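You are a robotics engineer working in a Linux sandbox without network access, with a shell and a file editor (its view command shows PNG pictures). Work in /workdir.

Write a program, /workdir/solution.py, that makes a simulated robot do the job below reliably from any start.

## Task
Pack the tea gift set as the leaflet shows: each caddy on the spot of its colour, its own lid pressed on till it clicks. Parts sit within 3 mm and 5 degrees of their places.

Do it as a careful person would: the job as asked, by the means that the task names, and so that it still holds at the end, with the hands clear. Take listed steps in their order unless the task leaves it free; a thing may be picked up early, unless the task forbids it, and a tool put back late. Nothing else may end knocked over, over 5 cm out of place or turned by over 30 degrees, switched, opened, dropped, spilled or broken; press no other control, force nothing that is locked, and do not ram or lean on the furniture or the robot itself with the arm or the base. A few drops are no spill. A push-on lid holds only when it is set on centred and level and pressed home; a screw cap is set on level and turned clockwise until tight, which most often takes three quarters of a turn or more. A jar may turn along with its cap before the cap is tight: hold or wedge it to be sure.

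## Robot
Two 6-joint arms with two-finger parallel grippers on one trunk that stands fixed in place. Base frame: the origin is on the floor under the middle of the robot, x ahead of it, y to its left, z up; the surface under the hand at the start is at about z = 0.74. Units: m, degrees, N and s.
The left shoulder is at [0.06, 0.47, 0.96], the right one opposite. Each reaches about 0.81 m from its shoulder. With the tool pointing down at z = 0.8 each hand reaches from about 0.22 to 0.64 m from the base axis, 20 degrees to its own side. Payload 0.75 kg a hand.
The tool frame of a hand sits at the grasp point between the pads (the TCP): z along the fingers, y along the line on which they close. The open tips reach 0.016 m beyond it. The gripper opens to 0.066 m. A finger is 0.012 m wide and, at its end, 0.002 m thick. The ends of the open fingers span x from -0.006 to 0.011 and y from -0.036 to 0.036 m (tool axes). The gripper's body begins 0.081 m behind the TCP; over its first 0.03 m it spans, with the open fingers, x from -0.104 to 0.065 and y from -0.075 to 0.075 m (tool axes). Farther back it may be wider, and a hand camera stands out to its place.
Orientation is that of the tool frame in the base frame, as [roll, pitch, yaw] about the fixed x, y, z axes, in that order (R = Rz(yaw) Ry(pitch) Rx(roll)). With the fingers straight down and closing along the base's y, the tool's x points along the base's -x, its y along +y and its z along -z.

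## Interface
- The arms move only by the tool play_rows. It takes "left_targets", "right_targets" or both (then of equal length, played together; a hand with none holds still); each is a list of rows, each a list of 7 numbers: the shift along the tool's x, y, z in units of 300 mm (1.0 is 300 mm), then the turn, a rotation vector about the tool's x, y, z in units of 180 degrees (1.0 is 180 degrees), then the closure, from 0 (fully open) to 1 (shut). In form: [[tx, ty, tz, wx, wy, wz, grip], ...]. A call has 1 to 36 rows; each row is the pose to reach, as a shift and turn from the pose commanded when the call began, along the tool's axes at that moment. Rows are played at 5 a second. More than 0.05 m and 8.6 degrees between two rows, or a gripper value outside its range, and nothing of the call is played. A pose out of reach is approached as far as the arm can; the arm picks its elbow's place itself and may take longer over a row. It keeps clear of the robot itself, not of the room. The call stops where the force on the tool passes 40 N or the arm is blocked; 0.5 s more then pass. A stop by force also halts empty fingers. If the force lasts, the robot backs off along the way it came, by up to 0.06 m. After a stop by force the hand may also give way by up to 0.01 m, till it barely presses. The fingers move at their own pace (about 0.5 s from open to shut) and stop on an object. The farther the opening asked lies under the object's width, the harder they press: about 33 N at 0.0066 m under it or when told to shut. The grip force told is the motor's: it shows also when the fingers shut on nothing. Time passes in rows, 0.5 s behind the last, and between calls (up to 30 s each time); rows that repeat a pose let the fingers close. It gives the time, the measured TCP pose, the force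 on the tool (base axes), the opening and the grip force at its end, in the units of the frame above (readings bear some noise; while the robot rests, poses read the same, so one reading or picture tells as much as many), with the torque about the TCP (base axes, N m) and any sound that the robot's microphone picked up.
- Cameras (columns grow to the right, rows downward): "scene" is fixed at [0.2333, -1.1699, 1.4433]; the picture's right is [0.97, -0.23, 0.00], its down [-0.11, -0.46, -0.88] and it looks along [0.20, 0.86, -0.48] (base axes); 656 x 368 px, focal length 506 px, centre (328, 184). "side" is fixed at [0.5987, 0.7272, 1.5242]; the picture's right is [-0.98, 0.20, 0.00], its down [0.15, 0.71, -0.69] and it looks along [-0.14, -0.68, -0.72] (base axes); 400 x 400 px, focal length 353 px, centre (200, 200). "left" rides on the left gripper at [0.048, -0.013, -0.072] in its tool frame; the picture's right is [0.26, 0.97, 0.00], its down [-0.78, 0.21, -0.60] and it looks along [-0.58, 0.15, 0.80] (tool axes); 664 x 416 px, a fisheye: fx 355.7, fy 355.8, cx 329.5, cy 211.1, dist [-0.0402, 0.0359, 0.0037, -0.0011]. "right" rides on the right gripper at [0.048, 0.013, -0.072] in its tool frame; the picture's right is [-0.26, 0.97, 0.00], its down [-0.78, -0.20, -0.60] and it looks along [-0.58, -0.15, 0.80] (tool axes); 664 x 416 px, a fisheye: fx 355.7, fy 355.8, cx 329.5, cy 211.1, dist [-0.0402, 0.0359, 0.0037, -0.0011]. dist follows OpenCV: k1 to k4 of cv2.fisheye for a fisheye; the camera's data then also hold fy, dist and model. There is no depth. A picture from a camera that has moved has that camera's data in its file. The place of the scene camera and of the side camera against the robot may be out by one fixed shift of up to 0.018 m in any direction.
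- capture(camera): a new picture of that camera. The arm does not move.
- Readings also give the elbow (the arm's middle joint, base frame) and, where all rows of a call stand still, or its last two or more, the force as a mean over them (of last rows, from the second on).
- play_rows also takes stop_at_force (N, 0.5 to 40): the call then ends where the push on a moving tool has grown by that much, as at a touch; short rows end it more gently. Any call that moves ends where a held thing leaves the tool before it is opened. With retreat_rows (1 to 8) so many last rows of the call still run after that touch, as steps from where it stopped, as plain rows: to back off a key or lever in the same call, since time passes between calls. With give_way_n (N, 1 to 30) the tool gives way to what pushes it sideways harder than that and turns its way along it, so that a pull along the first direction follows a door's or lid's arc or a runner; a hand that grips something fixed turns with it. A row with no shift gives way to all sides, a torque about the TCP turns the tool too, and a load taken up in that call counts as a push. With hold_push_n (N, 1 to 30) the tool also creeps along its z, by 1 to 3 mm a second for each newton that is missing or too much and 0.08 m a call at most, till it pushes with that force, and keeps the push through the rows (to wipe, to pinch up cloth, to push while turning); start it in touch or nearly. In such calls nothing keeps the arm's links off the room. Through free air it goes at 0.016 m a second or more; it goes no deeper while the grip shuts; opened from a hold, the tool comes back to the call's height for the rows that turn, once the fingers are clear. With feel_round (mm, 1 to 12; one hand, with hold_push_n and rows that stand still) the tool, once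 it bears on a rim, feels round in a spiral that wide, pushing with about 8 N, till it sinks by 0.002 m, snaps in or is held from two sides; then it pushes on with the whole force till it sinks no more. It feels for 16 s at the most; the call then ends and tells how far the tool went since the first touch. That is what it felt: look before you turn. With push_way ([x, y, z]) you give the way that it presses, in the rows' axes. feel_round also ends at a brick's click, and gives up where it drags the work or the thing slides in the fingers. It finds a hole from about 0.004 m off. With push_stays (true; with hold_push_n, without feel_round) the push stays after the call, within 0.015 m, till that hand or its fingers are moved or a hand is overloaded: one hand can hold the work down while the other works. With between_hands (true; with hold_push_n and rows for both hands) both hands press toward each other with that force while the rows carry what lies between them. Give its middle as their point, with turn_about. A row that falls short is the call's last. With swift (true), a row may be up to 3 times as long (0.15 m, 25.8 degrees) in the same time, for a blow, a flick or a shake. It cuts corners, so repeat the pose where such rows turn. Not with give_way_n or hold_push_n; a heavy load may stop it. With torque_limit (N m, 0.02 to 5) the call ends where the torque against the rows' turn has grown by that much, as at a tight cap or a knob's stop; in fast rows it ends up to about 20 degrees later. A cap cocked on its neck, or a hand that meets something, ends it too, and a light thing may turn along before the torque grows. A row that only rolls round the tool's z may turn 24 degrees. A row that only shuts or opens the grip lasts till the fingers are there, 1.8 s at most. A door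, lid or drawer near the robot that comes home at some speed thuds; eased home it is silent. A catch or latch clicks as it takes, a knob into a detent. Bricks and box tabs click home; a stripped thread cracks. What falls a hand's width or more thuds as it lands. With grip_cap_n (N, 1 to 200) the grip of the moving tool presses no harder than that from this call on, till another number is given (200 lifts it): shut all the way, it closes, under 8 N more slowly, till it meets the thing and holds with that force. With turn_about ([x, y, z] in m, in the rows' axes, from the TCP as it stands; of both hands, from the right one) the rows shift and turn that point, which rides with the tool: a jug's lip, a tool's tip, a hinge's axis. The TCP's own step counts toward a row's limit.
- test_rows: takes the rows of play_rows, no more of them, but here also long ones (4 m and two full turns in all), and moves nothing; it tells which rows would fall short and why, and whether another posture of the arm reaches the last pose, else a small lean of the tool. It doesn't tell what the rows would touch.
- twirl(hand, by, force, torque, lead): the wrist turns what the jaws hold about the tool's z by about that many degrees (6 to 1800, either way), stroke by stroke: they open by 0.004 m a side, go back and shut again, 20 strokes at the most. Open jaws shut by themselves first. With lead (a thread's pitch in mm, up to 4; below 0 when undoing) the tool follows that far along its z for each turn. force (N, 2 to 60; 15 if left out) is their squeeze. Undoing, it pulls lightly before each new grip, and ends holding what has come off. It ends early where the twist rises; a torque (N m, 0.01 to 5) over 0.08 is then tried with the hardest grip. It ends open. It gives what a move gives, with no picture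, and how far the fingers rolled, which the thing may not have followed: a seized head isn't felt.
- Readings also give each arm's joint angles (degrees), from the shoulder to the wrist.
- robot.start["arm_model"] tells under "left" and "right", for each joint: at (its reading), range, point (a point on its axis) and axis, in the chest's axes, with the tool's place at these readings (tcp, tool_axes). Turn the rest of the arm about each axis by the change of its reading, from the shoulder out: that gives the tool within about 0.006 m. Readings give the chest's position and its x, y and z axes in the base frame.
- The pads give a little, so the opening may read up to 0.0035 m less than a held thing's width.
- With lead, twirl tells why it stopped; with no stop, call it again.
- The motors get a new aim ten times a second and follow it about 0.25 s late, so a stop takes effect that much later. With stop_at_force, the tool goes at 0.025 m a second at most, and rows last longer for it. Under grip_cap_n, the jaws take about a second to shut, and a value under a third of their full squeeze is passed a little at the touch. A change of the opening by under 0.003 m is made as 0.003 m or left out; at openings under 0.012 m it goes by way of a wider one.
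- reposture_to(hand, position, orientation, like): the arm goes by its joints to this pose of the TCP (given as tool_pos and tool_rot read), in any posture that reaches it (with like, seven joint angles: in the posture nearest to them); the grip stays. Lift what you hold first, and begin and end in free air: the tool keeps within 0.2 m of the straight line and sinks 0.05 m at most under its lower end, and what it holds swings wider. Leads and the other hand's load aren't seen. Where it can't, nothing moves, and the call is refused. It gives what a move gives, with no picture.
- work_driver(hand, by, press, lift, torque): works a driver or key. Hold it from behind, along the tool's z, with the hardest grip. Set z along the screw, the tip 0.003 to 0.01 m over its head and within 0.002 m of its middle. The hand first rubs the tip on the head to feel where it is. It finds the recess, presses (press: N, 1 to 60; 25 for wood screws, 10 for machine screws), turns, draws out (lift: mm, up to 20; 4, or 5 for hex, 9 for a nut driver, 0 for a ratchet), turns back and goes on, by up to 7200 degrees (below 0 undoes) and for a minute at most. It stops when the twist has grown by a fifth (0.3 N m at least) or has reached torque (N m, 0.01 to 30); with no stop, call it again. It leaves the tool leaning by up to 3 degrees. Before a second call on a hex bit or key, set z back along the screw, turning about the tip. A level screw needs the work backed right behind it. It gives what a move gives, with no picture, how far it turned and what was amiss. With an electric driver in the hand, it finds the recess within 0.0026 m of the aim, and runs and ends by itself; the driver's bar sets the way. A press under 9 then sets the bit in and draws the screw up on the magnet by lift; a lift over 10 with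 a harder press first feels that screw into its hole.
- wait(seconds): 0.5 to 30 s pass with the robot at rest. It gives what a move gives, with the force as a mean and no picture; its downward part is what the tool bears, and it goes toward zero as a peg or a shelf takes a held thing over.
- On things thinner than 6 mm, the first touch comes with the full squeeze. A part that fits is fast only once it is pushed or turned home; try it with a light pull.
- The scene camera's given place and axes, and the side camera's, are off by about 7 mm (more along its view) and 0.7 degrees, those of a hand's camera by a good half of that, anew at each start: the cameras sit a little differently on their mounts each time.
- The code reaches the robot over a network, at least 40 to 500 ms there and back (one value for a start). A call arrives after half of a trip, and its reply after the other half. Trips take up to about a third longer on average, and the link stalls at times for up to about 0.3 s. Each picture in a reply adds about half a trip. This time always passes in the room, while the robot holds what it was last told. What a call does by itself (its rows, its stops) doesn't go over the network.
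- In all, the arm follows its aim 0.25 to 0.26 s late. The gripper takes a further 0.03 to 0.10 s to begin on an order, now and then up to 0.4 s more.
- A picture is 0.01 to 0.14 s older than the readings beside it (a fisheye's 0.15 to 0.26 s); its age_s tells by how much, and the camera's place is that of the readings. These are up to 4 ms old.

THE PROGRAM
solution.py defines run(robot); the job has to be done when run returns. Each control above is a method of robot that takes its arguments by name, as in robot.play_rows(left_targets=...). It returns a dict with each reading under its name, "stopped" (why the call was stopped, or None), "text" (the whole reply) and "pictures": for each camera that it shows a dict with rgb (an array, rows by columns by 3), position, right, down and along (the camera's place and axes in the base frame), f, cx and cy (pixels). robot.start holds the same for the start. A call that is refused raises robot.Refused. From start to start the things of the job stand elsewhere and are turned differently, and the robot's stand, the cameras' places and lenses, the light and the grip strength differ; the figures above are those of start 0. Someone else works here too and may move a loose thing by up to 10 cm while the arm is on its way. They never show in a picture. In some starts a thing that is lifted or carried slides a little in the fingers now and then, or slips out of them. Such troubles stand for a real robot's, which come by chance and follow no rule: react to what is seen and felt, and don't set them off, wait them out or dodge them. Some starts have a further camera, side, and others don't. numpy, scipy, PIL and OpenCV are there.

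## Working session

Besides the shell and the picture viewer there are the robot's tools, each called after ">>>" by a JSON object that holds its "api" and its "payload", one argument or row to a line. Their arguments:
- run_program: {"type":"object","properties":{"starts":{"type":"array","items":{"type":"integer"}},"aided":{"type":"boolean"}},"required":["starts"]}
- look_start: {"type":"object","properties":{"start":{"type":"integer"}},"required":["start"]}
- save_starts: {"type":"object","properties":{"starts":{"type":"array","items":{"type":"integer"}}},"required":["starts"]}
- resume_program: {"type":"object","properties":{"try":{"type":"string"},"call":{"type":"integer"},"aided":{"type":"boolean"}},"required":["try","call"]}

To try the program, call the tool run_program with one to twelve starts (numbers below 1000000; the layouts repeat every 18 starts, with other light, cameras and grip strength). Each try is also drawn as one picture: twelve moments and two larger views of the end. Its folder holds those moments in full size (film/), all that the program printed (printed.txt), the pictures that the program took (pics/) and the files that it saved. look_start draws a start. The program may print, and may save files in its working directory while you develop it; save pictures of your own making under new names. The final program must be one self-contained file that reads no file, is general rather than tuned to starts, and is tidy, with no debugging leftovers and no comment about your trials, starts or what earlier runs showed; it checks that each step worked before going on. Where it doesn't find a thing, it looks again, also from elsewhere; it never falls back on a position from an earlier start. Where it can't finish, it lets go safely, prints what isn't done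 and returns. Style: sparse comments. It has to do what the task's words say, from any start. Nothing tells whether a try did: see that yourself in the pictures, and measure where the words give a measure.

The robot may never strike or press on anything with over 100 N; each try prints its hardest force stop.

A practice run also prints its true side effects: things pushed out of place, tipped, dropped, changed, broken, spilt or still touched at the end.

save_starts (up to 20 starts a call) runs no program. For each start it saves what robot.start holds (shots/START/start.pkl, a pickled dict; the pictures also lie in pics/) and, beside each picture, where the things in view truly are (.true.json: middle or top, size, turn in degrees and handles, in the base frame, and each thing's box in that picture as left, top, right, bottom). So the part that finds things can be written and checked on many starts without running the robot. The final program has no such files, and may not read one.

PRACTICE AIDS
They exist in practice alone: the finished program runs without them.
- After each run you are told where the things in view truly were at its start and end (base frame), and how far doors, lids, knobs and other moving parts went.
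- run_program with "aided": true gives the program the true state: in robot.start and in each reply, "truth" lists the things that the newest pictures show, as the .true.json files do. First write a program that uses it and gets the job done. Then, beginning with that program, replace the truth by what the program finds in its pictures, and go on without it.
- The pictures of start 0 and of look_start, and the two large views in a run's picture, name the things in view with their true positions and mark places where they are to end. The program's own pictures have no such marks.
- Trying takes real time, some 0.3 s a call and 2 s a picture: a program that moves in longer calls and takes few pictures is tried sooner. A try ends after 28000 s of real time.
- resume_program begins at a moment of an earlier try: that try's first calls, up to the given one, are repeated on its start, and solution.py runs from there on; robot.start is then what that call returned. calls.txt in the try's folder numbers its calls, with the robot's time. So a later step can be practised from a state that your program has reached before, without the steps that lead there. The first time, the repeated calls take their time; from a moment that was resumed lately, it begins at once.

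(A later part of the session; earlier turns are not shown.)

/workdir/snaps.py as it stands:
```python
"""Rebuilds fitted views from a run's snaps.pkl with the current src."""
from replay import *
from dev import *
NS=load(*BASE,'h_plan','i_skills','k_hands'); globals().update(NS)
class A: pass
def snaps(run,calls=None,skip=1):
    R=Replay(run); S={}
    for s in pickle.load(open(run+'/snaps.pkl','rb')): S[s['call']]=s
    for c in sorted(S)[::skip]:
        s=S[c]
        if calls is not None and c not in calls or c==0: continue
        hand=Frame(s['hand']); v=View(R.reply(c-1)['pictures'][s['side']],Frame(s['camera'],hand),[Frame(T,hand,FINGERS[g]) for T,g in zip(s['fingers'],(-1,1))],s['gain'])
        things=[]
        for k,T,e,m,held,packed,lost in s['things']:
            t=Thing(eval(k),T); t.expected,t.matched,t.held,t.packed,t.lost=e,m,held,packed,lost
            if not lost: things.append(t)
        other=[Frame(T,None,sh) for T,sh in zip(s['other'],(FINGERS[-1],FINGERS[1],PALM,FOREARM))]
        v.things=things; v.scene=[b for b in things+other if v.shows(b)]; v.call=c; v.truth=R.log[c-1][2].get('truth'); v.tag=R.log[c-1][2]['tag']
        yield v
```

View /workdir/v/r.png

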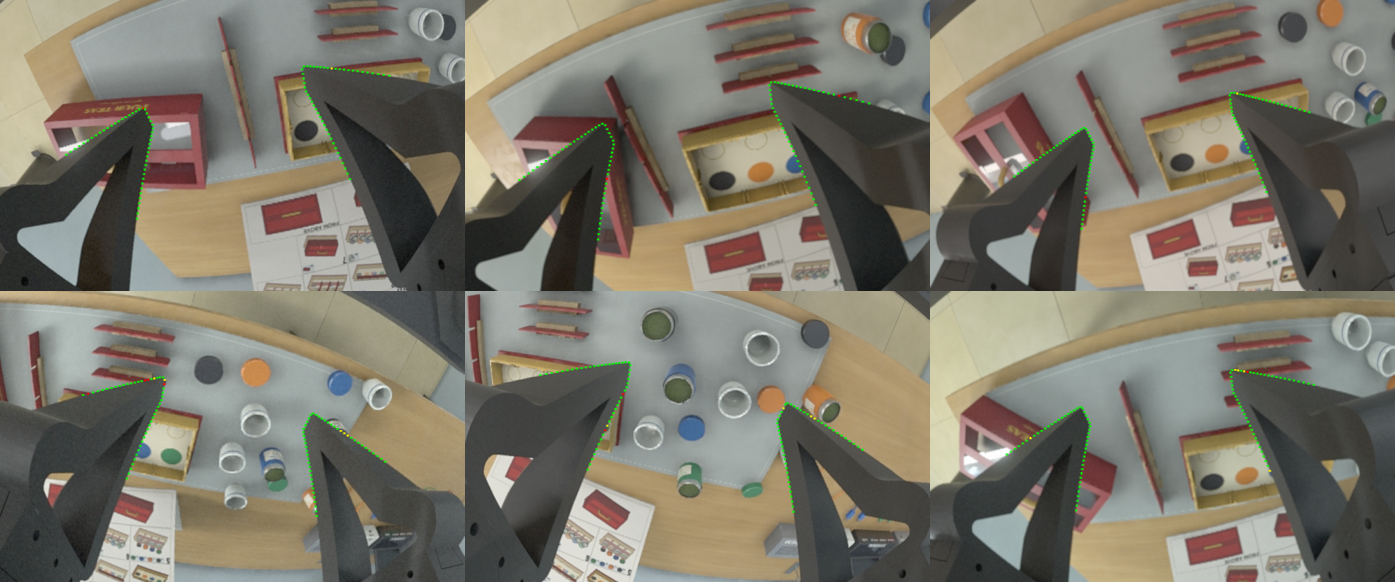

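```bash
cd /workdir && ls && mkdir -p bak/src_o && cp src/*.py bak/src_o/ && wc -l src/*.py && cat src/f_world.py
```

```text
__pycache__
anch.pkl
ba.py
bak
cal0.py
cal2.pkl
calls.py
camfit.npy
close.pkl
cmds.py
dev.py
dims.pkl
e1.py
e2.py
ed.py
exp
mk.sh
mkall.sh
mod.py
mod2.py
mont.py
moves.pkl
old_vision.py
pic.py
pics
plant.py
replay.py
rp.py
runs
see.sh
shots
snaps.py
solution.py
src
st.sh
start0
starts.pkl
sv.py
t1.py
t10.py
t11.py
t12.py
t13.py
t14.py
t15.py
t16.py
t17.py
t18.py
t19.py
t2.py
t20.py
t21.py
t22.py
t23.py
t24.py
t25.py
t26.py
t27.py
t28.py
t29.py
t3.py
t30.py
t31.py
t32.py
t33.py
t34.py
t35.py
t36.py
t37.py
t38.py
t39.py
t4.py
t40.py
t41.py
t42.py
t43.py
t44.py
t45.py
t46.py
t47.py
t48.py
t49.py
t5.py
t50.py
t51.py
t52.py
t53.py
t54.py
t55.py
t56.py
t57.py
t58.py
t59.py
t6.py
t60.py
t61.py
t62.py
t63.py
t64.py
t65.py
t66.py
t67.py
t68.py
t69.py
t7.py
t70.py
t71.py
t72.py
t73.py
t74.py
t75.py
t76.py
t77.py
t78.py
t79.py
t8.py
t80.py
t81.py
t82.py
t83.py
t84.py
t85.py
t86.py
t87.py
t88.py
t89.py
t9.py
t90.py
t91.py
t92.py
t93.py
t94.py
t95.py
t96.py
t97.py
tones.pkl
tr.py
v
ws.py
   103 src/a_geom.py
   156 src/b_shape.py
   254 src/c_vision.py
   130 src/d_models.py
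   283 src/e_arm.py
   203 src/f_world.py
   205 src/g_search.py
   379 src/h_plan.py
   239 src/i_skills.py
   211 src/j_job.py
   342 src/k_hands.py
   182 src/old_vision.py
    28 src/p0_palette.py
  2715 total


# ---------------------------------------------------------------- what is known about the room

ARM_PRIOR = np.diag(np.square([*np.multiply([0.7, 0.5, 0.5, 2.5, 2.5, 2.5], DEG), 9 * MM, 4 * MM, 3 * MM,
                               *[0.25 * DEG] * 3, *[1.0 * MM] * 3, *[0.5 * DEG] * 3]))
ARM_DRIFT = np.diag(np.square([*np.multiply([0.02, 0.02, 0.03, 0.06, 0.06, 0.06], DEG), *[0.12 * MM] * 3, *[0] * 9]))


class Thing(Frame):
    def __init__(self, kind, T, parent=None):
        super().__init__(T, parent, kind.shape)
        self.kind, self.origin = kind, T
        self.packed = self.lost = self.fallen = False
        self.expected = self.matched = self.doubts = 0

    @property
    def centre(self):
        return apply(self.world, self.shape.middle)

    @property
    def share(self):
        """How much of its outline the last picture bore out."""
        return self.matched / (self.expected + 5)

    def correct(self, step):
        self.T = nudged(self.T, step)


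def camera_pose(picture):
    u, _, v = np.linalg.svd(np.column_stack([picture["right"], picture["down"], picture["along"]]))
    return pose(picture["position"], u @ v)


class World:
    """The things and the arms' calibrations, under one covariance that every picture narrows."""

    def __init__(self, robot):
        self.robot, self.things, self.slots, self.cov = robot, [], {}, np.zeros((0, 0))
        self.tray = self.mat = None
        self.surroundings = [Thing(PLATFORM, pose())]
        self.arms = [Arm(robot, "left"), Arm(robot, "right")]
        for arm, mate in zip(self.arms, self.arms[::-1]):
            arm.mate = mate
            self.reset(arm, ARM_PRIOR)

    def reset(self, owner, cov):
        if owner not in self.slots:
            self.slots[owner] = slice(len(self.cov), len(self.cov) + len(cov))
            self.cov = np.pad(self.cov, (0, len(cov)))
        slot = self.slots[owner]
        self.cov[slot], self.cov[:, slot] = 0, 0
        self.cov[slot, slot] = cov

    def loosen(self, owner, cov):
        self.cov[self.slots[owner], self.slots[owner]] += cov

    def jolt(self, across):
        """The tray may have been pushed by so many millimetres, and what is packed in it by a little more."""
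        G = np.zeros((len(self.cov), 6))
        for thing in self.things:
            if thing is self.tray or thing.packed:
                G[self.slots[thing]] = carrying(thing.T[:3, 3] - self.tray.T[:3, 3])
                self.loosen(thing, thing.kind.round * spread(0.4, 0.4, 0, 0, 0, 0))
        self.cov += G @ spread(across, across, 0, 0, 0, across / 3) @ G.T

    def add(self, kind, T, cov, beside=None):
        """A new thing; one placed beside another shares that one's doubt."""
        thing = Thing(kind, T)
        self.things.append(thing)
        self.reset(thing, 0 * cov)
        if beside:
            self.cov[self.slots[thing]] = self.cov[self.slots[beside]]
            self.cov[:, self.slots[thing]] = self.cov[:, self.slots[beside]]
        self.loosen(thing, cov)
        return thing

    def all(self, family):
        return [thing for thing in self.things if thing.kind.family == family]

    def standing(self, *but):
        """Everything that is known to be somewhere and isn't in a hand."""
        held = [arm.held for arm in self.arms]
        return [thing for thing in self.surroundings + self.things if not (thing.lost or thing in held or thing in but)]

    def scene(self, view):
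        bodies = [thing for thing in self.surroundings + self.things if not thing.lost] + view.arm.mate.body()
        return [body for body in bodies if view.shows(body)]

    def view(self, arm, picture=None):
        """A picture from the hand, with the hand where its calibration puts it."""
        picture = picture or self.robot.capture(camera=arm.side)["pictures"][arm.side]
        arm.refine(camera_pose(picture) @ inv(arm.mount))
        view = View(picture, Frame(arm.camera, arm.hand), arm.fingers(), arm.gain)
        view.arm, view.q = arm, arm.q
        self.balance(view)
        return view

    def balance(self, view):
        """Scales the picture's colours till the large surfaces show their usual ones."""
        if self.mat:
            pixels = view.grid(14).reshape(-1, 2)
            material = view.cast(view.rays(pixels), self.scene(view))[1]
            plain = np.isin(material, [MATERIAL[name] for name in ("mat", "cream", "table")])
            plain &= misfit(tones(view.sample(pixels)), material) < 25
        else:
            # Wherever the mat lies, it takes up most of the table before the robot.
            pixels = view.project(spatial(lattice((0.33, -0.4), (0.66, 0.35), 0.012), MAT_Z))
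            material = np.full(len(pixels), MATERIAL["mat"])
            plain = view.inside(pixels) & (view.cast(view.rays(pixels), [])[2] < 0)
            plain &= np.all(np.abs(tones(view.sample(pixels)) - TONE[material]) < [0.8, 0.25, 0.32], 1)
        if plain.sum() > 25:
            ratios = USUAL[material[plain]] / np.maximum(view.sample(pixels[plain]), 1)
            view.gain = view.arm.gain = view.gain * np.median(ratios, 0)

    def fit_camera(self, view):
        """Places the camera on the hand by the outline of the fingers."""
        fits = []
        for shift in [(0, 0, 0), *itertools.product((-4 * MM, 4 * MM), repeat=3)]:
            view.frame.T = shifted(view.arm.mount, shift)
            edges, _ = fit([view], [], dict.fromkeys(view.fingers, 40), [view.frame], spread(4, 4, 4, 0.35, 0.35, 0.35))
            fits.append((sum(edge.matched(1) for edge in edges) - norm(shift), view.frame.T))
        view.frame.T = view.arm.camera = max(fits, key=lambda f: f[0])[1]

    def absorb(self, H, before, after, change):
        """Spreads what was learnt about the quantities H over everything that is tied to them."""
        gain = self.cov @ H.T @ np.linalg.inv(before)
        cov = self.cov - gain @ (before - after) @ gain.T
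        self.cov = (cov + cov.T) / 2
        for owner, slot in self.slots.items():
            owner.correct(gain[slot] @ change)

    def anchor(self, view, thing, seen):
        """Takes in that the view shows the thing roughly at a given pose."""
        hand, H = view.frame.parent, np.zeros((6, len(self.cov)))
        H[:, self.slots[view.arm]] = -carrying(seen[:3, 3] - hand.T[:3, 3]) @ view.arm.sensitivity(view.q)
        H[:, self.slots[thing]] = np.eye(6)
        self.absorb(H, H @ self.cov @ H.T + spread(4, 4, 4, 1, 1, 1), 0, gap(seen, thing.T))
        hand.T = view.arm.true(view.q)

    def level(self, thing, z):
        """Takes in that the thing stands flat at a height."""
        H = np.zeros((3, len(self.cov)))
        H[:, self.slots[thing]] = np.eye(6)[2:5]
        change = np.array([z - thing.T[2, 3], *rotvec(swing(thing.T[:3, 2], UP))[:2]])
        self.absorb(H, H @ self.cov @ H.T + spread(0, 0, 0.2, 0.2, 0.2, 0)[2:5, 2:5], 0, change)

    def learn(self, view):
        """Fits the hand and everything known to the view; things that don't match it are left out."""
        arm, hand = view.arm, view.frame.parent
        hand.T = arm.true(view.q)
        scene = self.scene(view)
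        self.loosen(arm, ARM_DRIFT)
        for thing in self.things:
            thing.expected = thing.matched = 0
        # A divider is edge-on to the camera of the hand that holds it.
        things = [thing for thing in scene if thing in self.slots and not (thing is arm.held and thing.kind in HOLDERS)]
        while things:
            free = [hand, *things]
            start = [frame.T for frame in free]
            H = np.zeros((6 * len(free), len(self.cov)))
            H[:6, self.slots[arm]] = arm.sensitivity(view.q)
            for k, thing in enumerate(things, 1):
                H[6 * k:6 * k + 6, self.slots[thing]] = np.eye(6)
            before = H @ self.cov @ H.T
            before[:6, :6] += spread(0.15, 0.15, 0.15, 0.03, 0.03, 0.03) + 0.002 * np.diag(np.diag(before)[:6])
            reaches = {thing: self.doubt(view, thing, before, k) for k, thing in enumerate(things, 1)}
            edges, after = fit([view], scene, reaches, free, before)
            for edge in edges:
                edge.body.expected, edge.body.matched = edge.expected, edge.matched()
            change = np.concatenate([gap(frame.T, T) for frame, T in zip(free, start)])
            for frame, T in zip(free, start):
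                frame.T = T
            good = [thing for thing in things if thing.matched >= 0.3 * thing.expected or not thing.matched]
            if len(good) == len(things):
                self.absorb(H, before, after, change)
                break
            things = good
        hand.T = arm.true(view.q)
        return view

    @staticmethod
    def doubt(view, thing, cov, k):
        """How many pixels off the thing's edges may be."""
        centre, G = thing.centre, np.zeros((6, len(cov)))
        G[:, 6 * k:6 * k + 6] = np.eye(6)
        if thing is not view.arm.held:
            G[:, :6] = -carrying(centre - view.frame.parent.T[:3, 3])
        variance, size = np.diag(G @ cov @ G.T), min(thing.shape.radius, 0.15)
        error = math.sqrt(variance[:3].sum() + variance[3:].sum() * size ** 2 / 2)
        return float(np.clip(2 * error * view.focal[0] / max(norm(centre - view.eye) - size / 2, 0.09), 4, 40))

    def better_fit(self, view, thing, starts, leeway, share, riders=()):
        """A pose near one of the starts that fits the view much better than the thing's own does, or None."""
        best, least = None, 1.2 * thing.matched + 5
        others = [body for body in self.scene(view) if body is not thing and body not in riders]
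        for T in starts:
            trial = Frame(T, thing.parent, thing.shape)
            scene = [trial, *(Frame(inv(thing.T) @ rider.T, trial, rider.shape) for rider in riders), *others]
            edges = fit([view], scene, {trial: 25}, [trial], leeway(T))[0][0]
            if edges.matched() > max(least, share * edges.expected):
                best, least = trial.T, edges.matched()
        return best
```

```bash
cd /workdir && cat t96.py t97.py t95.py; cat mkall.sh st.sh
```

```text
from snaps import *
import time
# collect start pictures
S={}
if os.path.exists('starts.pkl'): S=pickle.load(open('starts.pkl','rb'))
for run in sorted(glob.glob('runs/0*_start*'))[::-1]:
    st=int(run.split('start')[1])
    if st in S or not os.path.exists(run+'/calls.pkl'): continue
    s=pickle.load(open(run+'/calls.pkl','rb'))[0]
    if s.get('time',0)>0 or 'left' not in s['pictures']: continue
    s=dict(s); s['pictures']={c:s['pictures'][c] for c in ('left','right')}; S[st]=s
for f in glob.glob('shots/*/start.pkl'):
    st=int(f.split('/')[1])
    if st not in S: s=pickle.load(open(f,'rb')); s['pictures']={c:s['pictures'][c] for c in ('left','right')}; S[st]=s
pickle.dump(S,open('starts.pkl','wb')); print(len(S))
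R=[];t=time.time()
for st,s in sorted(S.items()):
    w=Scout(Fake(s))
    for a in w.arms:
        v=w.first_views[a]; w.fit_camera(v); E=[Edges(v,f,[],4) for f in v.fingers]; g=gap(a.camera,a.mount)
        R.append((st,a.sign,*(g[:3]/MM),*(g[3:]/DEG),sum(e.matched(1) for e in E),sum(e.expected for e in E)))
R=np.array(R); np.save('camfit.npy',R); np.set_printoptions(precision=2,suppress=True,linewidth=160); print(time.time()-t)
for s in (1,-1): X=R[R[:,1]==s]; print(s,X[:,2:].mean(0),X[:,2:].std(0))
print(R[np.argsort(R[:,8]/R[:,9])[:14]])
print(R[np.argsort(-np.abs(R[:,5:8]).max(1))[:8]])
from snaps import *
S=pickle.load(open('starts.pkl','rb')); ims=[]
for st,k in ((59,1),(2007,1),(3312,1),(72,0),(5054,0),(5057,1)):
    w=Scout(Fake(S[st])); a=w.arms[k]; view=w.first_views[a]; F=[]
    for shift in itertools.product((0,-6*MM,6*MM),repeat=3):
        view.frame.T=shifted(a.mount,shift)
        edges,_=fit([view],[],dict.fromkeys(view.fingers,40),[view.frame],spread(4,4,4,.35,.35,.35))
        F.append((sum(e.matched(1) for e in edges),view.frame.T))
    print(st,[f[0] for f in F]); m,T=max(F,key=lambda f:f[0]); g=gap(T,a.mount); print('   ',(g[:3]/MM).round(1),(g[3:]/DEG).round(2))
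    view.frame.T=T; ims.append(drawv(view,[Edges(view,f,[],4) for f in view.fingers],.7,0.6))
montage(ims,3,'v/r.png',1.0)
from snaps import *
ims=[]
for run in sys.argv[1:]:
    start=pickle.load(open(run+'/calls.pkl','rb'))[0]
    w=Scout(Fake(start))
    for a in w.arms:
        v=w.first_views[a]; w.fit_camera(v); E=[Edges(v,f,[],4) for f in v.fingers]
        g=gap(a.camera,a.mount); print(run,a.side,(g[:3]/MM).round(1),(g[3:]/DEG).round(2),[(e.matched(1),e.expected) for e in E],v.gain.round(2))
        ims.append(drawv(v,E,1.0,0.6))
montage(ims,2,'v/r.png',1.0)
#!/bin/bash
cd /workdir; ./mk.sh a_geom p0_palette b_shape c_vision d_models e_arm f_world g_search h_plan i_skills k_hands j_job "$@"
#!/bin/bash
for r in runs/$1*; do echo "== $r"; grep -E "DROP|TRAY|HAND OVER|handed|SET ASIDE|MAKE ROOM|TROUBLE|NOT SEATED|STOP|CRASH|FINISH|REFUSED|FOUND" $r/dev.txt | tail -n +2 | sed 's/the commanded pose is now the measured one//; s/play_rows stopped in //' | cut -c1-${2:-150} | awk '{k=$0; sub(/^\[[^]]*\] /,"",k); if(k!=p) print; p=k}' | head -${3:-14}; done
```

```bash
cd /workdir && cat src/c_vision.py && cat src/e_arm.py
```

```text
# ---------------------------------------------------------------- pictures and model fitting

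def tones(rgb):
    """Log brightness and two log colour ratios."""
    v = np.log(np.maximum(rgb, 0) + 10.0)
    return np.stack([v.mean(-1), v[..., 0] - v[..., 1], v[..., 2] - (v[..., 0] + v[..., 1]) / 2], -1)


DARK = 36
MATERIAL = {name: k for k, name in enumerate([*PALETTE, *MIXTURES])}
SHADES = np.array([np.resize([MATERIAL[n] for n in MIXTURES.get(name, [name])], 4) for name in MATERIAL])
USUAL = np.array([p[:3] for p in PALETTE.values()], float)
TONE = tones(USUAL)
TONE_WIDTH = np.array([p[3:] for p in PALETTE.values()], float)


def misfit(tone, material, shaded=False):
    off = (tone[..., None, :] - TONE[SHADES[material]]) / TONE_WIDTH[SHADES[material]]
    if shaded:
        off[..., 0] = np.maximum(off[..., 0], -1.5)
    return np.square(off).sum(-1).min(-1)


class Frame:
    """A pose within a parent frame, perhaps with a solid shape."""

    def __init__(self, T, parent=None, shape=None):
        self.T, self.parent, self.shape = T, parent, shape

    @property
    def world(self):
        return self.T if self.parent is None else self.parent.world @ self.T

    def within(self, other):
        return self is other or (self.parent is not None and self.parent.within(other))


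class View:
    """One fisheye picture, the frame of the camera that took it, and the fingers in front of it."""

    def __init__(self, picture, frame, fingers, gain):
        self.frame, self.fingers = frame, fingers
        self.focal = np.array([picture["f"], picture.get("fy", picture["f"])])
        self.centre = np.array([picture["cx"], picture["cy"]]) - 0.5
        self.dist = np.asarray(picture.get("dist", np.zeros(4)), float)
        light = cv2.GaussianBlur(np.square(picture["rgb"], dtype=np.float32), (0, 0), 0.6)
        self.image = np.uint16(128 * np.sqrt(light))
        self.size, self.gain = np.array(light.shape[1::-1]), gain

    def moved(self, hand):
        """The same camera and fingers with the hand at another pose."""
        view, hand = copy.copy(self), Frame(hand)
        view.frame = Frame(self.frame.T, hand)
        view.fingers = [Frame(finger.T, hand, finger.shape) for finger in self.fingers]
        return view

    def grid(self, step):
        return np.stack(np.meshgrid(*(np.arange(step / 2 - 0.5, n, step) for n in self.size)), -1)

    def weigh(self, scene=()):
        """Rates each pixel for each material against the bare ground and against what the scene would show there."""
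        tone = np.float32(tones(cv2.resize(self.image, self.size // 2, interpolation=cv2.INTER_AREA) * self.gain / 128))
        off = [np.square((tone - usual) / width).sum(-1) for usual, width in np.float32([*zip(TONE, TONE_WIDTH)])]
        likeness = [np.exp(np.minimum.reduce([off[k] for k in shades]) / -12) for shades in SHADES]
        known = np.maximum(likeness[MATERIAL["mat"]], likeness[MATERIAL["table"]]).clip(0.2)
        depth, material = self.render(scene)
        for k in np.unique(material[material > MATERIAL["hidden"]]):
            known = np.maximum(known, likeness[int(k)] * cv2.dilate(np.uint8(material == k), np.ones((5, 5))))
        self.evidence = np.int8([100 * cv2.dilate(layer - known, np.ones((2, 2))) for layer in likeness])
        self.depth = cv2.erode(depth, np.ones((3, 3))) * ((material != MATERIAL["any"]) | (depth > 1))

    def render(self, scene):
        """Coarse pictures of the scene's depth and materials."""
        grid = self.grid(6)
        layers = self.cast(self.rays(grid.reshape(-1, 2)), scene)[:2]
        return [cv2.resize(np.float32(layer).reshape(grid.shape[:2]).clip(0, 99), self.size // 2,
                           interpolation=cv2.INTER_NEAREST_EXACT) for layer in layers]

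    def mask(self, body):
        """Leaves what a body covers out of searches."""
        self.depth[self.render([body])[0] < 1] = 0

    def shows(self, body):
        centre = apply(body.world, body.shape.middle)
        off = math.asin(min(1.0, body.shape.radius / norm(centre - self.eye))) / DEG
        return off > 60 or angle(centre - self.eye, self.frame.world[:3, 2]) < 62 + off

    def _bent(self, theta):
        return theta * np.polyval([*self.dist[::-1], 1], theta * theta)

    def project(self, points):
        T = self.frame.world
        local = (points - T[:3, 3]) @ T[:3, :3]
        off = np.maximum(np.hypot(local[..., 0], local[..., 1]), 1e-9)
        theta = np.minimum(np.arctan2(off, local[..., 2]), 1.4)
        return local[..., :2] * (self._bent(theta) / off)[..., None] * self.focal + self.centre

    def rays(self, pixels):
        flat = (pixels - self.centre) / self.focal
        bent = np.maximum(np.hypot(flat[..., 0], flat[..., 1]), 1e-9)
        table = np.linspace(0, 1.4, 400)
        theta = np.interp(bent, self._bent(table), table)
        local = np.concatenate([flat * (np.sin(theta) / bent)[..., None], np.cos(theta)[..., None]], -1)
        return local @ self.frame.world[:3, :3].T

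    @property
    def eye(self):
        return self.frame.world[:3, 3]

    def inside(self, pixels, margin=2):
        return np.all((pixels >= margin) & (pixels <= self.size - 1 - margin), -1)

    def sample(self, pixels):
        flat = pixels.reshape(-1, 2).astype(np.float32)
        padded = np.vstack([flat, np.zeros((512 - len(flat) % 512, 2), np.float32)]).reshape(-1, 512, 2)
        values = cv2.remap(self.image, padded, None, cv2.INTER_LINEAR, borderMode=cv2.BORDER_REPLICATE)
        return values.reshape(-1, 3)[:len(flat)].reshape(*pixels.shape[:-1], 3) * self.gain / 128

    def cast(self, rays, scene):
        """Depth, material and index of the body that each ray meets first."""
        depth = np.full(len(rays), np.inf)
        material, owner = np.zeros(len(rays), int), np.full(len(rays), -1)
        for k, body in enumerate([*scene, *self.fingers]):
            T = body.world
            d, m = body.shape.cast((self.eye - T[:3, 3]) @ T[:3, :3], rays @ T[:3, :3])
            nearer = d < depth
            depth[nearer], material[nearer], owner[nearer] = d[nearer], m[nearer], k
        return depth, material, owner


class Edges:
    """The colour edges of one body that a view should show, and where they were found."""

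    def __init__(self, view, body, scene, reach):
        self.view, self.body, self.reach = view, body, reach
        T = body.world
        points, tangents = body.shape.outline(apply(inv(T), view.eye))
        world = apply(T, points)
        pixels = view.project(world)
        keep = np.flatnonzero(view.inside(pixels, 5))
        distance = np.linalg.norm(world[keep] - view.eye, axis=1)
        keep = keep[view.cast(unit(world[keep] - view.eye), scene)[0] > distance - 1.5 * MM]
        along = view.project(world[keep] + MM * tangents[keep] @ T[:3, :3].T) - pixels[keep]
        normals = unit(along)[:, ::-1] * [1, -1]
        probes = pixels[keep, None] + np.array([-2.6, -0.7, 0.7, 2.6])[:, None] * normals[:, None]
        sides, owners = (a.reshape(-1, 4) for a in view.cast(view.rays(probes.reshape(-1, 2)), scene)[1:])
        own = owners == [*scene, *view.fingers].index(body)
        clean = (sides[:, 0] == sides[:, 1]) & (sides[:, 2] == sides[:, 3]) & (sides[:, 1] != sides[:, 2])
        clean &= ((sides != MATERIAL["hidden"]) & (own | (sides != MATERIAL["finger"]))).all(1)
        clean &= own.any(1) & (np.linalg.norm(along, axis=1) > 0.15)
        cells = np.column_stack([np.round(pixels[keep] / 4), sides[:, 1:3].min(1), sides[:, 1:3].max(1)])[clean]
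        chosen = np.flatnonzero(clean)[np.unique(cells, axis=0, return_index=True)[1]]
        self.points, self.pixels = points[keep][chosen], pixels[keep][chosen]
        self.normals, self.sides, self.own = normals[chosen], sides[chosen, 1:3], own[chosen, 1:3]
        self._search(int(reach))

    def _search(self, reach):
        steps = np.arange(-reach - 3, reach + 4, dtype=float)
        line = self.pixels[:, None] + steps[:, None] * self.normals[:, None]
        across = self.normals[:, None, ::-1] * [1.3, -1.3]
        rgb = sum(self.view.sample(line + k * across) for k in (-1, 0, 1)) / 3
        tone = tones(rgb)
        before, after = (tone[:, :-6] + tone[:, 1:-5]) / 2, (tone[:, 6:] + tone[:, 5:-1]) / 2
        first, second = self.sides[:, :1], self.sides[:, 1:]
        fits, crossed = (misfit(before, first), misfit(after, second)), (misfit(before, second), misfit(after, first))
        # What lies behind a body may be in deep shade, so long as it differs from the body.
        cost = sum(np.where(self.own[:, k, None] | (crossed[k] < fits[1 - k] + 6), fits[k],
                            misfit(side, self.sides[:, k, None], True)) for k, side in enumerate((before, after)))
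        swapped = sum(crossed)
        slope = np.linalg.norm(np.square(rgb[:, 2:]) - np.square(rgb[:, :-2]), axis=2)
        low, mid, high = slope[:, 1:-3], slope[:, 2:-2], slope[:, 3:-1]
        contrast = np.linalg.norm((after - before) * [1, 1.5, 1.5], axis=2)
        good = (mid >= low) & (mid > high) & (mid > 350) & (contrast > 0.1) & (cost < 22) & (cost < swapped + 1)
        good &= self.view.inside(line[:, 3:-3], 3)
        score = cost - 8 * np.minimum(contrast, 0.6) + 4 * np.square(steps[3:-3] / reach)
        best = np.where(good, score, np.inf).argmin(1) if len(good) else np.zeros(0, int)
        each = np.arange(len(best))
        low, mid, high = low[each, best], mid[each, best], high[each, best]
        self.offsets = steps[3:-3][best] + 0.5 * (high - low) / np.maximum(2 * mid - low - high, 1e-6)
        self.found = good[each, best]
        self.expected = int(np.sum(self.found | (rgb[:, reach:reach + 7].mean(2).max(1) > DARK)))

    def residuals(self):
        """Pixel residuals, their gradients by the world points, and those points."""
        world = apply(self.body.world, self.points[self.found])
        moved = self.view.project(world + np.vstack([np.zeros(3), 1e-5 * np.eye(3)])[:, None])
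        along = ((moved - self.pixels[self.found]) * self.normals[self.found]).sum(2)
        return along[0] - self.offsets[self.found], (along[1:] - along[0]).T / 1e-5, world

    def matched(self, within=1.5):
        return int((np.abs(self.residuals()[0]) < within).sum())


def fit(views, scene, reaches, free, cov):
    """Moves the free frames, within their joint covariance, till the bodies' edges match the views.

    reaches tells for each body how many pixels off its edges may be at first.
    Returns the edges and the frames' new covariance.
    """
    start, prior = [frame.T for frame in free], np.linalg.inv(cov)
    passes = 2 + max(0, math.ceil(math.log(max(reaches.values(), default=3) / 5, 1.8)))
    edges, info = [], prior
    for level in range(passes):
        edges = [Edges(view, body, scene, max(3, reach / 1.8 ** level))
                 for view in views for body, reach in reaches.items()]
        for share in np.geomspace(1 / 2, 1 / 6, 4):
            info = prior.copy()
            pull = prior @ np.concatenate([gap(T, frame.T) for T, frame in zip(start, free)])
            for edge in (e for e in edges if e.found.any()):
                residual, gradient, world = edge.residuals()
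                J = np.zeros((len(residual), len(pull)))
                for k, frame in enumerate(free):
                    sign = edge.body.within(frame) - edge.view.frame.within(frame)
                    if sign:
                        R = np.eye(3) if frame.parent is None else frame.parent.world[:3, :3]
                        lever = np.cross(world - frame.world[:3, 3], gradient)
                        J[:, 6 * k:6 * k + 6] = sign * np.hstack([gradient @ R, lever @ R])
                width = max(0.6, share * edge.reach)
                weight = 1 / np.square(1 + np.square(residual / (2 * width))) / (0.5 + len(residual) / 60)
                info += (J.T * weight) @ J
                pull -= J.T @ (weight * residual)
            for frame, step in zip(free, np.linalg.solve(info, pull).reshape(-1, 6)):
                frame.T = nudged(frame.T, step)
    return edges, np.linalg.inv(info)


def hollowness(view, points, scene):
    """Above zero where the brightness at the points varies more than it does on a flat face."""
    pixels, distance = view.project(points), np.linalg.norm(points - view.eye, axis=1)
    clear = view.inside(pixels) & (view.cast(unit(points - view.eye), scene)[0] > distance - 2 * MM)
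    brightness = np.log(view.sample(pixels).mean(1) + 3)[clear]
    return clear.mean() * min(np.ptp(np.percentile(brightness, (10, 90))) - 0.36, 0.3) if clear.any() else 0.0


def agreement(views, shape, poses, skip=1, caution=16):
    """How well the views' colours bear out the shape at each pose, from -1 to 1; caution favours what shows in full."""
    R, total, count = poses[:, :3, :3], np.zeros(len(poses)), np.zeros(len(poses))
    middles = R @ shape.middle + poses[:, :3, 3]
    for view in views:
        distance = np.linalg.norm(view.eye - middles, axis=1)
        seen = np.flatnonzero(view.inside(view.project(middles), -20) & (distance < 0.55))
        nearest = (np.einsum("nij,ni->nj", R[seen], view.eye - middles[seen]) @ DIRECTIONS.T).argmax(1)
        for k in np.unique(nearest):
            group, (points, material, area) = seen[nearest == k], shape.look(k)
            points = points[::skip] @ R[group].transpose(0, 2, 1) + poses[group, None, :3, 3]
            pixels = view.project(points)
            x, y = np.moveaxis(np.clip(pixels / 2 + 0.25, 0, view.size // 2 - 1).astype(int), -1, 0)
            clear = view.inside(pixels) & (np.linalg.norm(points - view.eye, axis=2) < view.depth[y, x] + 0.015)
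            weight = clear * skip * np.minimum(0.33 / distance[group, None], 1) ** 2
            total[group] += area * (view.evidence[material[::skip], y, x] * weight).sum(1)
            count[group] += weight.sum(1)
    return total / 100 / (count + caution)


# ---------------------------------------------------------------- arms

LINKS = np.array([(0, 0, 0), (0.06, 0, 0.3), (0, 0, 0.3), (0, 0, 0), (0, 0, 0), (0, 0, 0.1997)])
AXES = (2, 1, 1, 2, 1, 2)
LIMITS = np.array([(-120, 120), (-60, 67), (20, 160), (-150, 150), (10, 120), (-166, 166)]) * DEG
SPAN = 0.598
STIFFNESS = np.array([45.0, 265.0, 300.0, 15.0, 100.0, 15.0])
LAG = np.array([[0.12, 2.2, 0.92, 0.2, 0.25, 0.18], [-0.12, 0.33, 0.08, -0.2, -0.25, -0.18]]) * DEG
JITTER = np.array([0.05, 0.16, 0.1, 0.08, 0.12, 0.08]) * DEG
COMMAND_NOISE = np.array([0.6 * MM] * 3 + [0.1 * DEG] * 3)
RANDOM = np.random.default_rng(1)
OPEN = 0.066
PAD = np.array([4.3, 0, 12]) * MM


def chain(q):
    """Joint axes, points on them and the tool's pose, seen from the shoulder."""
    R, p, axes, points = np.eye(3), np.zeros(3), [], []
    for value, axis, link in zip(q, AXES, LINKS):
        axes.append(R[:, axis])
        points.append(p)
        R = R @ rot(value * np.eye(3)[axis])
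        p = p + R @ link
    return np.array(axes), np.array(points), pose(p, R)


def jacobian(q, offset=(0, 0, 0)):
    axes, points, T = chain(q)
    return np.vstack([np.cross(axes, T[:3, 3] + offset - points).T, axes.T])


def scatter(q):
    """The covariance of where the joints come to rest for one and the same command."""
    back = np.linalg.pinv(jacobian(q), 1e-3) * COMMAND_NOISE
    return back @ back.T + np.diag(JITTER ** 2)


def solve(T):
    """Elbow-up joint angles for a tool pose seen from the shoulder, and the wrist's distance."""
    wrist = T[:3, 3] - LINKS[5, 2] * T[:3, 2]
    upper, fore, crank = norm(LINKS[1]), LINKS[2, 2], math.atan2(LINKS[1, 0], LINKS[1, 2])
    span, yaw = norm(wrist), math.atan2(wrist[1], wrist[0])
    bend = math.acos(max(-1.0, min(1.0, (span ** 2 - upper ** 2 - fore ** 2) / (2 * upper * fore))))
    pitch = math.atan2(norm(wrist[:2]), wrist[2]) - math.atan2(fore * math.sin(bend), upper + fore * math.cos(bend))
    M = (rot([0, 0, yaw]) @ rot([0, pitch + bend, 0])).T @ T[:3, :3]
    return np.array([yaw, pitch - crank, bend + crank, math.atan2(M[1, 2], M[0, 2]),
                     math.acos(max(-1.0, min(1.0, M[2, 2]))), math.atan2(M[2, 1], -M[2, 0])]), span


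def tool(azimuth, lean, roll=0.0):
    """Fingers pointing down, then leaned toward the azimuth; the camera is on the lower side."""
    return rot_z(azimuth) @ rot_y(-lean) @ np.diag([-1.0, 1.0, -1.0]) @ rot_z(roll)


def closure(opening):
    return float(np.clip((OPEN - opening) / OPEN, 0, 1))


def eased(count):
    u = np.arange(1, count + 1) / count
    return u - 0.6 * np.sin(2 * np.pi * u) / (2 * np.pi)


class Arm:
    """One arm: its calibration, its hand, and motion that makes up for joint friction and sag."""

    def __init__(self, robot, side):
        self.robot, self.side, self.mate = robot, side, None
        self.sign = sign = 1 if side == "left" else -1
        self.shoulder = np.array([0.06, 0.47 * sign, 0.96])
        right, along = unit([0.256 * sign, 0.9667, 0.0004]), unit([-0.5766, 0.1528 * sign, 0.8026])
        down = unit(np.cross(along, right))
        self.mount = pose([0.0482, -0.0128 * sign, -0.0716], np.column_stack([np.cross(down, along), down, along]))
        self.camera = self.mount.copy()
        self.offsets, self.base, self.flange = np.zeros(6), pose(self.shoulder), pose()
        self.lag = LAG.copy()
        self.held, self.grip, self.gain, self.sounds = None, 0.0, np.array([1.25, 1.2, 1.2]), ""
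        self.low, self.span, self.bias = False, OPEN, np.zeros(3)
        self.read(robot.start)
        self.lose_track()

    def lose_track(self):
        """Guesses the commanded pose from the readings."""
        self.command, self.synced = chain(self.q - self.trail(self.q))[2], False

    def read(self, reply):
        R = Rotation.from_euler("xyz", reply[self.side + "_tool_rot"], degrees=True).as_matrix()
        self.reply, self.width = reply, reply[self.side + "_width"]
        self.place(pose(reply[self.side + "_tool_pos"] + self.bias, R))

    def refine(self, reading):
        """Takes the finer reading that comes with a picture."""
        self.bias += 0.15 * np.clip(reading[:3, 3] - self.shoulder - chain(self.q)[2][:3, 3], -MM, MM)
        self.place(reading)

    def place(self, reading):
        self.q = solve(shifted(reading, -self.shoulder))[0]
        self.hand = Frame(self.true(self.q))
        if self.held:
            self.held.parent = self.hand

    def fingers(self):
        return [Frame(pose([0, sign * self.width / 2, 0]), self.hand, FINGERS[sign]) for sign in (-1, 1)]

    def body(self):
        elbow, wrist = apply(self.base, chain(self.q)[1][2:4])
        forearm = Frame(pose(elbow, swing(UP, wrist - elbow)), None, FOREARM)
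        return [*self.fingers(), Frame(pose(), self.hand, PALM), forearm]

    def holds(self):
        """Whether the fingers still stand on what they gripped."""
        return self.width > self.span - min(0.6 * self.span, 6 * MM) and self.reply[self.side + "_finger_force"] > 3

    def clicked(self):
        return "snap" in self.sounds or "click" in self.sounds

    def true(self, q):
        return self.base @ chain(q + self.offsets)[2] @ self.flange

    def wrist(self, T):
        """Where the wrist is from the shoulder when the hand is at T."""
        return T[:3, 3] - LINKS[5, 2] * T[:3, 2] - self.base[:3, 3]

    def joints(self, T, margin=0.0):
        """Readings at which the hand truly is at T, or None where that leaves no margin to the arm's limits."""
        q, span = solve(inv(self.base) @ T @ inv(self.flange))
        q = q - self.offsets
        if span > SPAN - margin or np.any(q < LIMITS[:, 0] + 4 * margin) or np.any(q > LIMITS[:, 1] - 4 * margin):
            return None
        return q

    def sensitivity(self, q):
        """How the true hand pose changes with the joint offsets, the base and the flange."""
        T = self.true(q)
        return np.hstack([np.kron(np.eye(2), self.base[:3, :3]) @ jacobian(q + self.offsets),
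                          carrying(T[:3, 3] - self.base[:3, 3]), np.kron(np.eye(2), T[:3, :3])])

    def correct(self, step):
        self.offsets = self.offsets + step[:6]
        self.base, self.flange = nudged(self.base, step[6:12]), nudged(self.flange, step[12:])

    def sync(self):
        """Makes the commanded pose known again."""
        if self.synced:
            return
        T = chain(self.q - self.trail(self.q))[2]
        turn = Rotation.from_matrix(T[:3, :3]).as_euler("xyz", degrees=True)
        with contextlib.suppress(self.robot.Refused):
            self.read(self.robot.reposture_to(hand=self.side, position=(T[:3, 3] + self.shoulder).tolist(),
                                              orientation=turn.tolist()))
            self.command, self.synced = T, True

    def play(self, aims):
        """Commands a sequence of joint angles; tells whether all of it was played."""
        poses, last = [], solve(self.command)[0]
        for aim in aims:
            step = gap(chain(aim)[2], chain(last)[2])
            count = math.ceil(max(norm(step[:3]) / 0.04, norm(step[3:]) / (7 * DEG), 0.5))
            poses += [chain(last + (aim - last) * (k + 1) / count)[2] for k in range(count)]
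            last = aim
        for first in range(0, len(poses), 36):
            batch = poses[first:first + 36]
            steps = [inv(self.command) @ T for T in batch]
            rows = [[*map(float, S[:3, 3] / 0.3), *map(float, rotvec(S[:3, :3]) / np.pi), self.grip] for S in steps]
            try:
                self.read(self.robot.play_rows(**{self.side + "_targets": rows}))
            except self.robot.Refused:
                return False
            self.command = batch[-1]
            self.sounds += str(self.reply.get("heard", ""))
            if self.reply["stopped"]:
                # A stop resets the commanded poses of both arms.
                for arm in (self, self.mate):
                    arm.read(self.reply)
                    arm.lose_track()
                return False
        return True

    def yielding(self, q, force, point):
        """How far the joints give when the tool presses with a force at a point of its frame."""
        return jacobian(q, chain(q)[2][:3, :3] @ point)[:3].T @ force / STIFFNESS

    def trail(self, q, way=np.zeros(6)):
        """How far the joints stay off their command after moving the given way."""
        lag = self.lag.mean(0) + way * (self.lag[1] - self.lag[0]) / 2
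        lag[1] *= max(0.5, norm(chain(q)[1][3, :2]) / 0.52)
        if self.held:
            lag += self.yielding(q, -self.held.kind.weight * UP, self.held.T[:3, 3])
        return lag

    def relearn(self, aim, way):
        """Refines the friction of the joints that have just moved through free air."""
        moved = np.flatnonzero(way)
        miss, doubt = (self.q - aim - self.trail(self.q, way))[moved], np.diag(JITTER[moved] ** 2) / 2
        step = doubt @ np.linalg.solve(scatter(self.q)[np.ix_(moved, moved)] + doubt, np.clip(miss, -DEG, DEG))
        self.lag[:, moved] += step * (0.7 + 0.3 * np.outer([-1, 1], way[moved]))
        self.lag = np.clip(self.lag, LAG - 0.8 * DEG, LAG + 0.8 * DEG)

    def follow(self, path, free=True, hold=2):
        """Leads the joints along a path, each commanded ahead by its friction."""
        at, way, aims = self.q.copy(), np.zeros(6), []
        for q in path:
            moves = np.abs(q - at) > 0.05 * DEG
            way, at = np.where(moves, np.sign(q - at), way), np.where(moves, q, at)
            aims.append(q - self.trail(q, way))
        done = self.play(aims + aims[-1:] * hold)
        if done and free:
            self.relearn(aims[-1], way)
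        return done

    def line(self, start, end, step):
        """Joint angles along the straight way between two poses, or None where it leaves the reach."""
        way = gap(end, start)
        count = math.ceil(max(norm(way[:3]) / step, norm(way[3:]) / (5 * DEG), 0.5))
        path = [self.joints(nudged(start, way * u), -0.004) for u in eased(count)]
        return None if any(q is None for q in path) else path

    def move(self, T, step=0.02, **options):
        path = self.line(self.true(self.q), T, step)
        return path is not None and self.follow(path, **options)

    def marks(self):
        """The points of the hand's frame that have to be exact: the fingertips, or the foot of what they hold."""
        if not self.held:
            return PAD[None]
        ends = [0] if self.held.kind.round else [-1, 1]
        return apply(self.held.T, np.outer(ends, [self.held.shape.high[0], 0, 0]))

    def miss(self, T):
        """How far the marks are from where they would be at T: across and up."""
        off = apply(self.hand.T, self.marks()) - apply(T, self.marks())
        return np.linalg.norm(off[:, :2], axis=1).max(), off[:, 2].mean()

    def nudge(self, T, upward):
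        """One short row, aimed so that friction most likely leaves the marks at T; upward weighs their height."""
        start, goal = self.q, self.joints(T, -0.004)
        if goal is None:
            return False
        weights = np.vstack([*(jacobian(goal, T[:3, :3] @ mark)[:3] * [[1], [1], [upward]] for mark in self.marks()),
                             0.04 * jacobian(goal)[3:]]) / MM
        noise = RANDOM.multivariate_normal(np.zeros(6), scatter(goal), 64)
        low, high = self.trail(goal, np.ones(6)), self.trail(goal, -np.ones(6))
        aim = goal - self.trail(goal, np.clip((goal - start) / (0.3 * DEG), -1, 1))
        width = np.abs(high - low) / 3 + 0.1 * DEG
        for _ in range(6):
            aims = aim + width * RANDOM.normal(size=(100, 6))
            pulls = aims[:, None] + np.vstack([noise, -noise])
            errors = np.square((np.clip(start, pulls + low, pulls + high) - goal) @ weights.T).sum(2)
            best = aims[np.argsort((errors / (errors + 1.5)).mean(1))[:14]]
            aim, width = best.mean(0), 1.2 * best.std(0)
        done = self.play([aim] * 3)
        if done:
            self.relearn(aim, np.sign(self.q - start) * (np.abs(self.q - start) > 0.2 * DEG))
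        return done

    def settle(self, T, across, up):
        """Goes straight to T and corrects what is left over, till the marks are within so much across and up."""
        for _ in range(12):
            miss, turn = self.miss(T), norm(gap(self.hand.T, T)[3:]) / DEG
            if miss[0] < across and abs(miss[1]) < up and turn < 1.5:
                return True
            if not (self.nudge(T, min(1, across / up)) if norm(miss) < 8 * MM else self.move(T, 0.012)):
                return False
        self.synced = False
        return True

    def press(self, T, force, point):
        """Goes straight to T and bears down there with a force, at a point of the tool's frame."""
        path = self.line(self.true(self.q), T, 0.005)
        if path is None:
            return False
        give, rows = self.yielding(path[-1], -force * UP, point), math.ceil(force / 3)
        return self.follow(path + [path[-1] + give * (k + 1) / rows for k in range(rows)], free=False, hold=3)

    def rest(self):
        """Takes the load off the tool where it stands."""
        return self.follow([self.q], free=False)

    def jaws(self, opening):
        self.grip = closure(opening)
        return self.play([self.q - self.trail(self.q)] * 3)
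```

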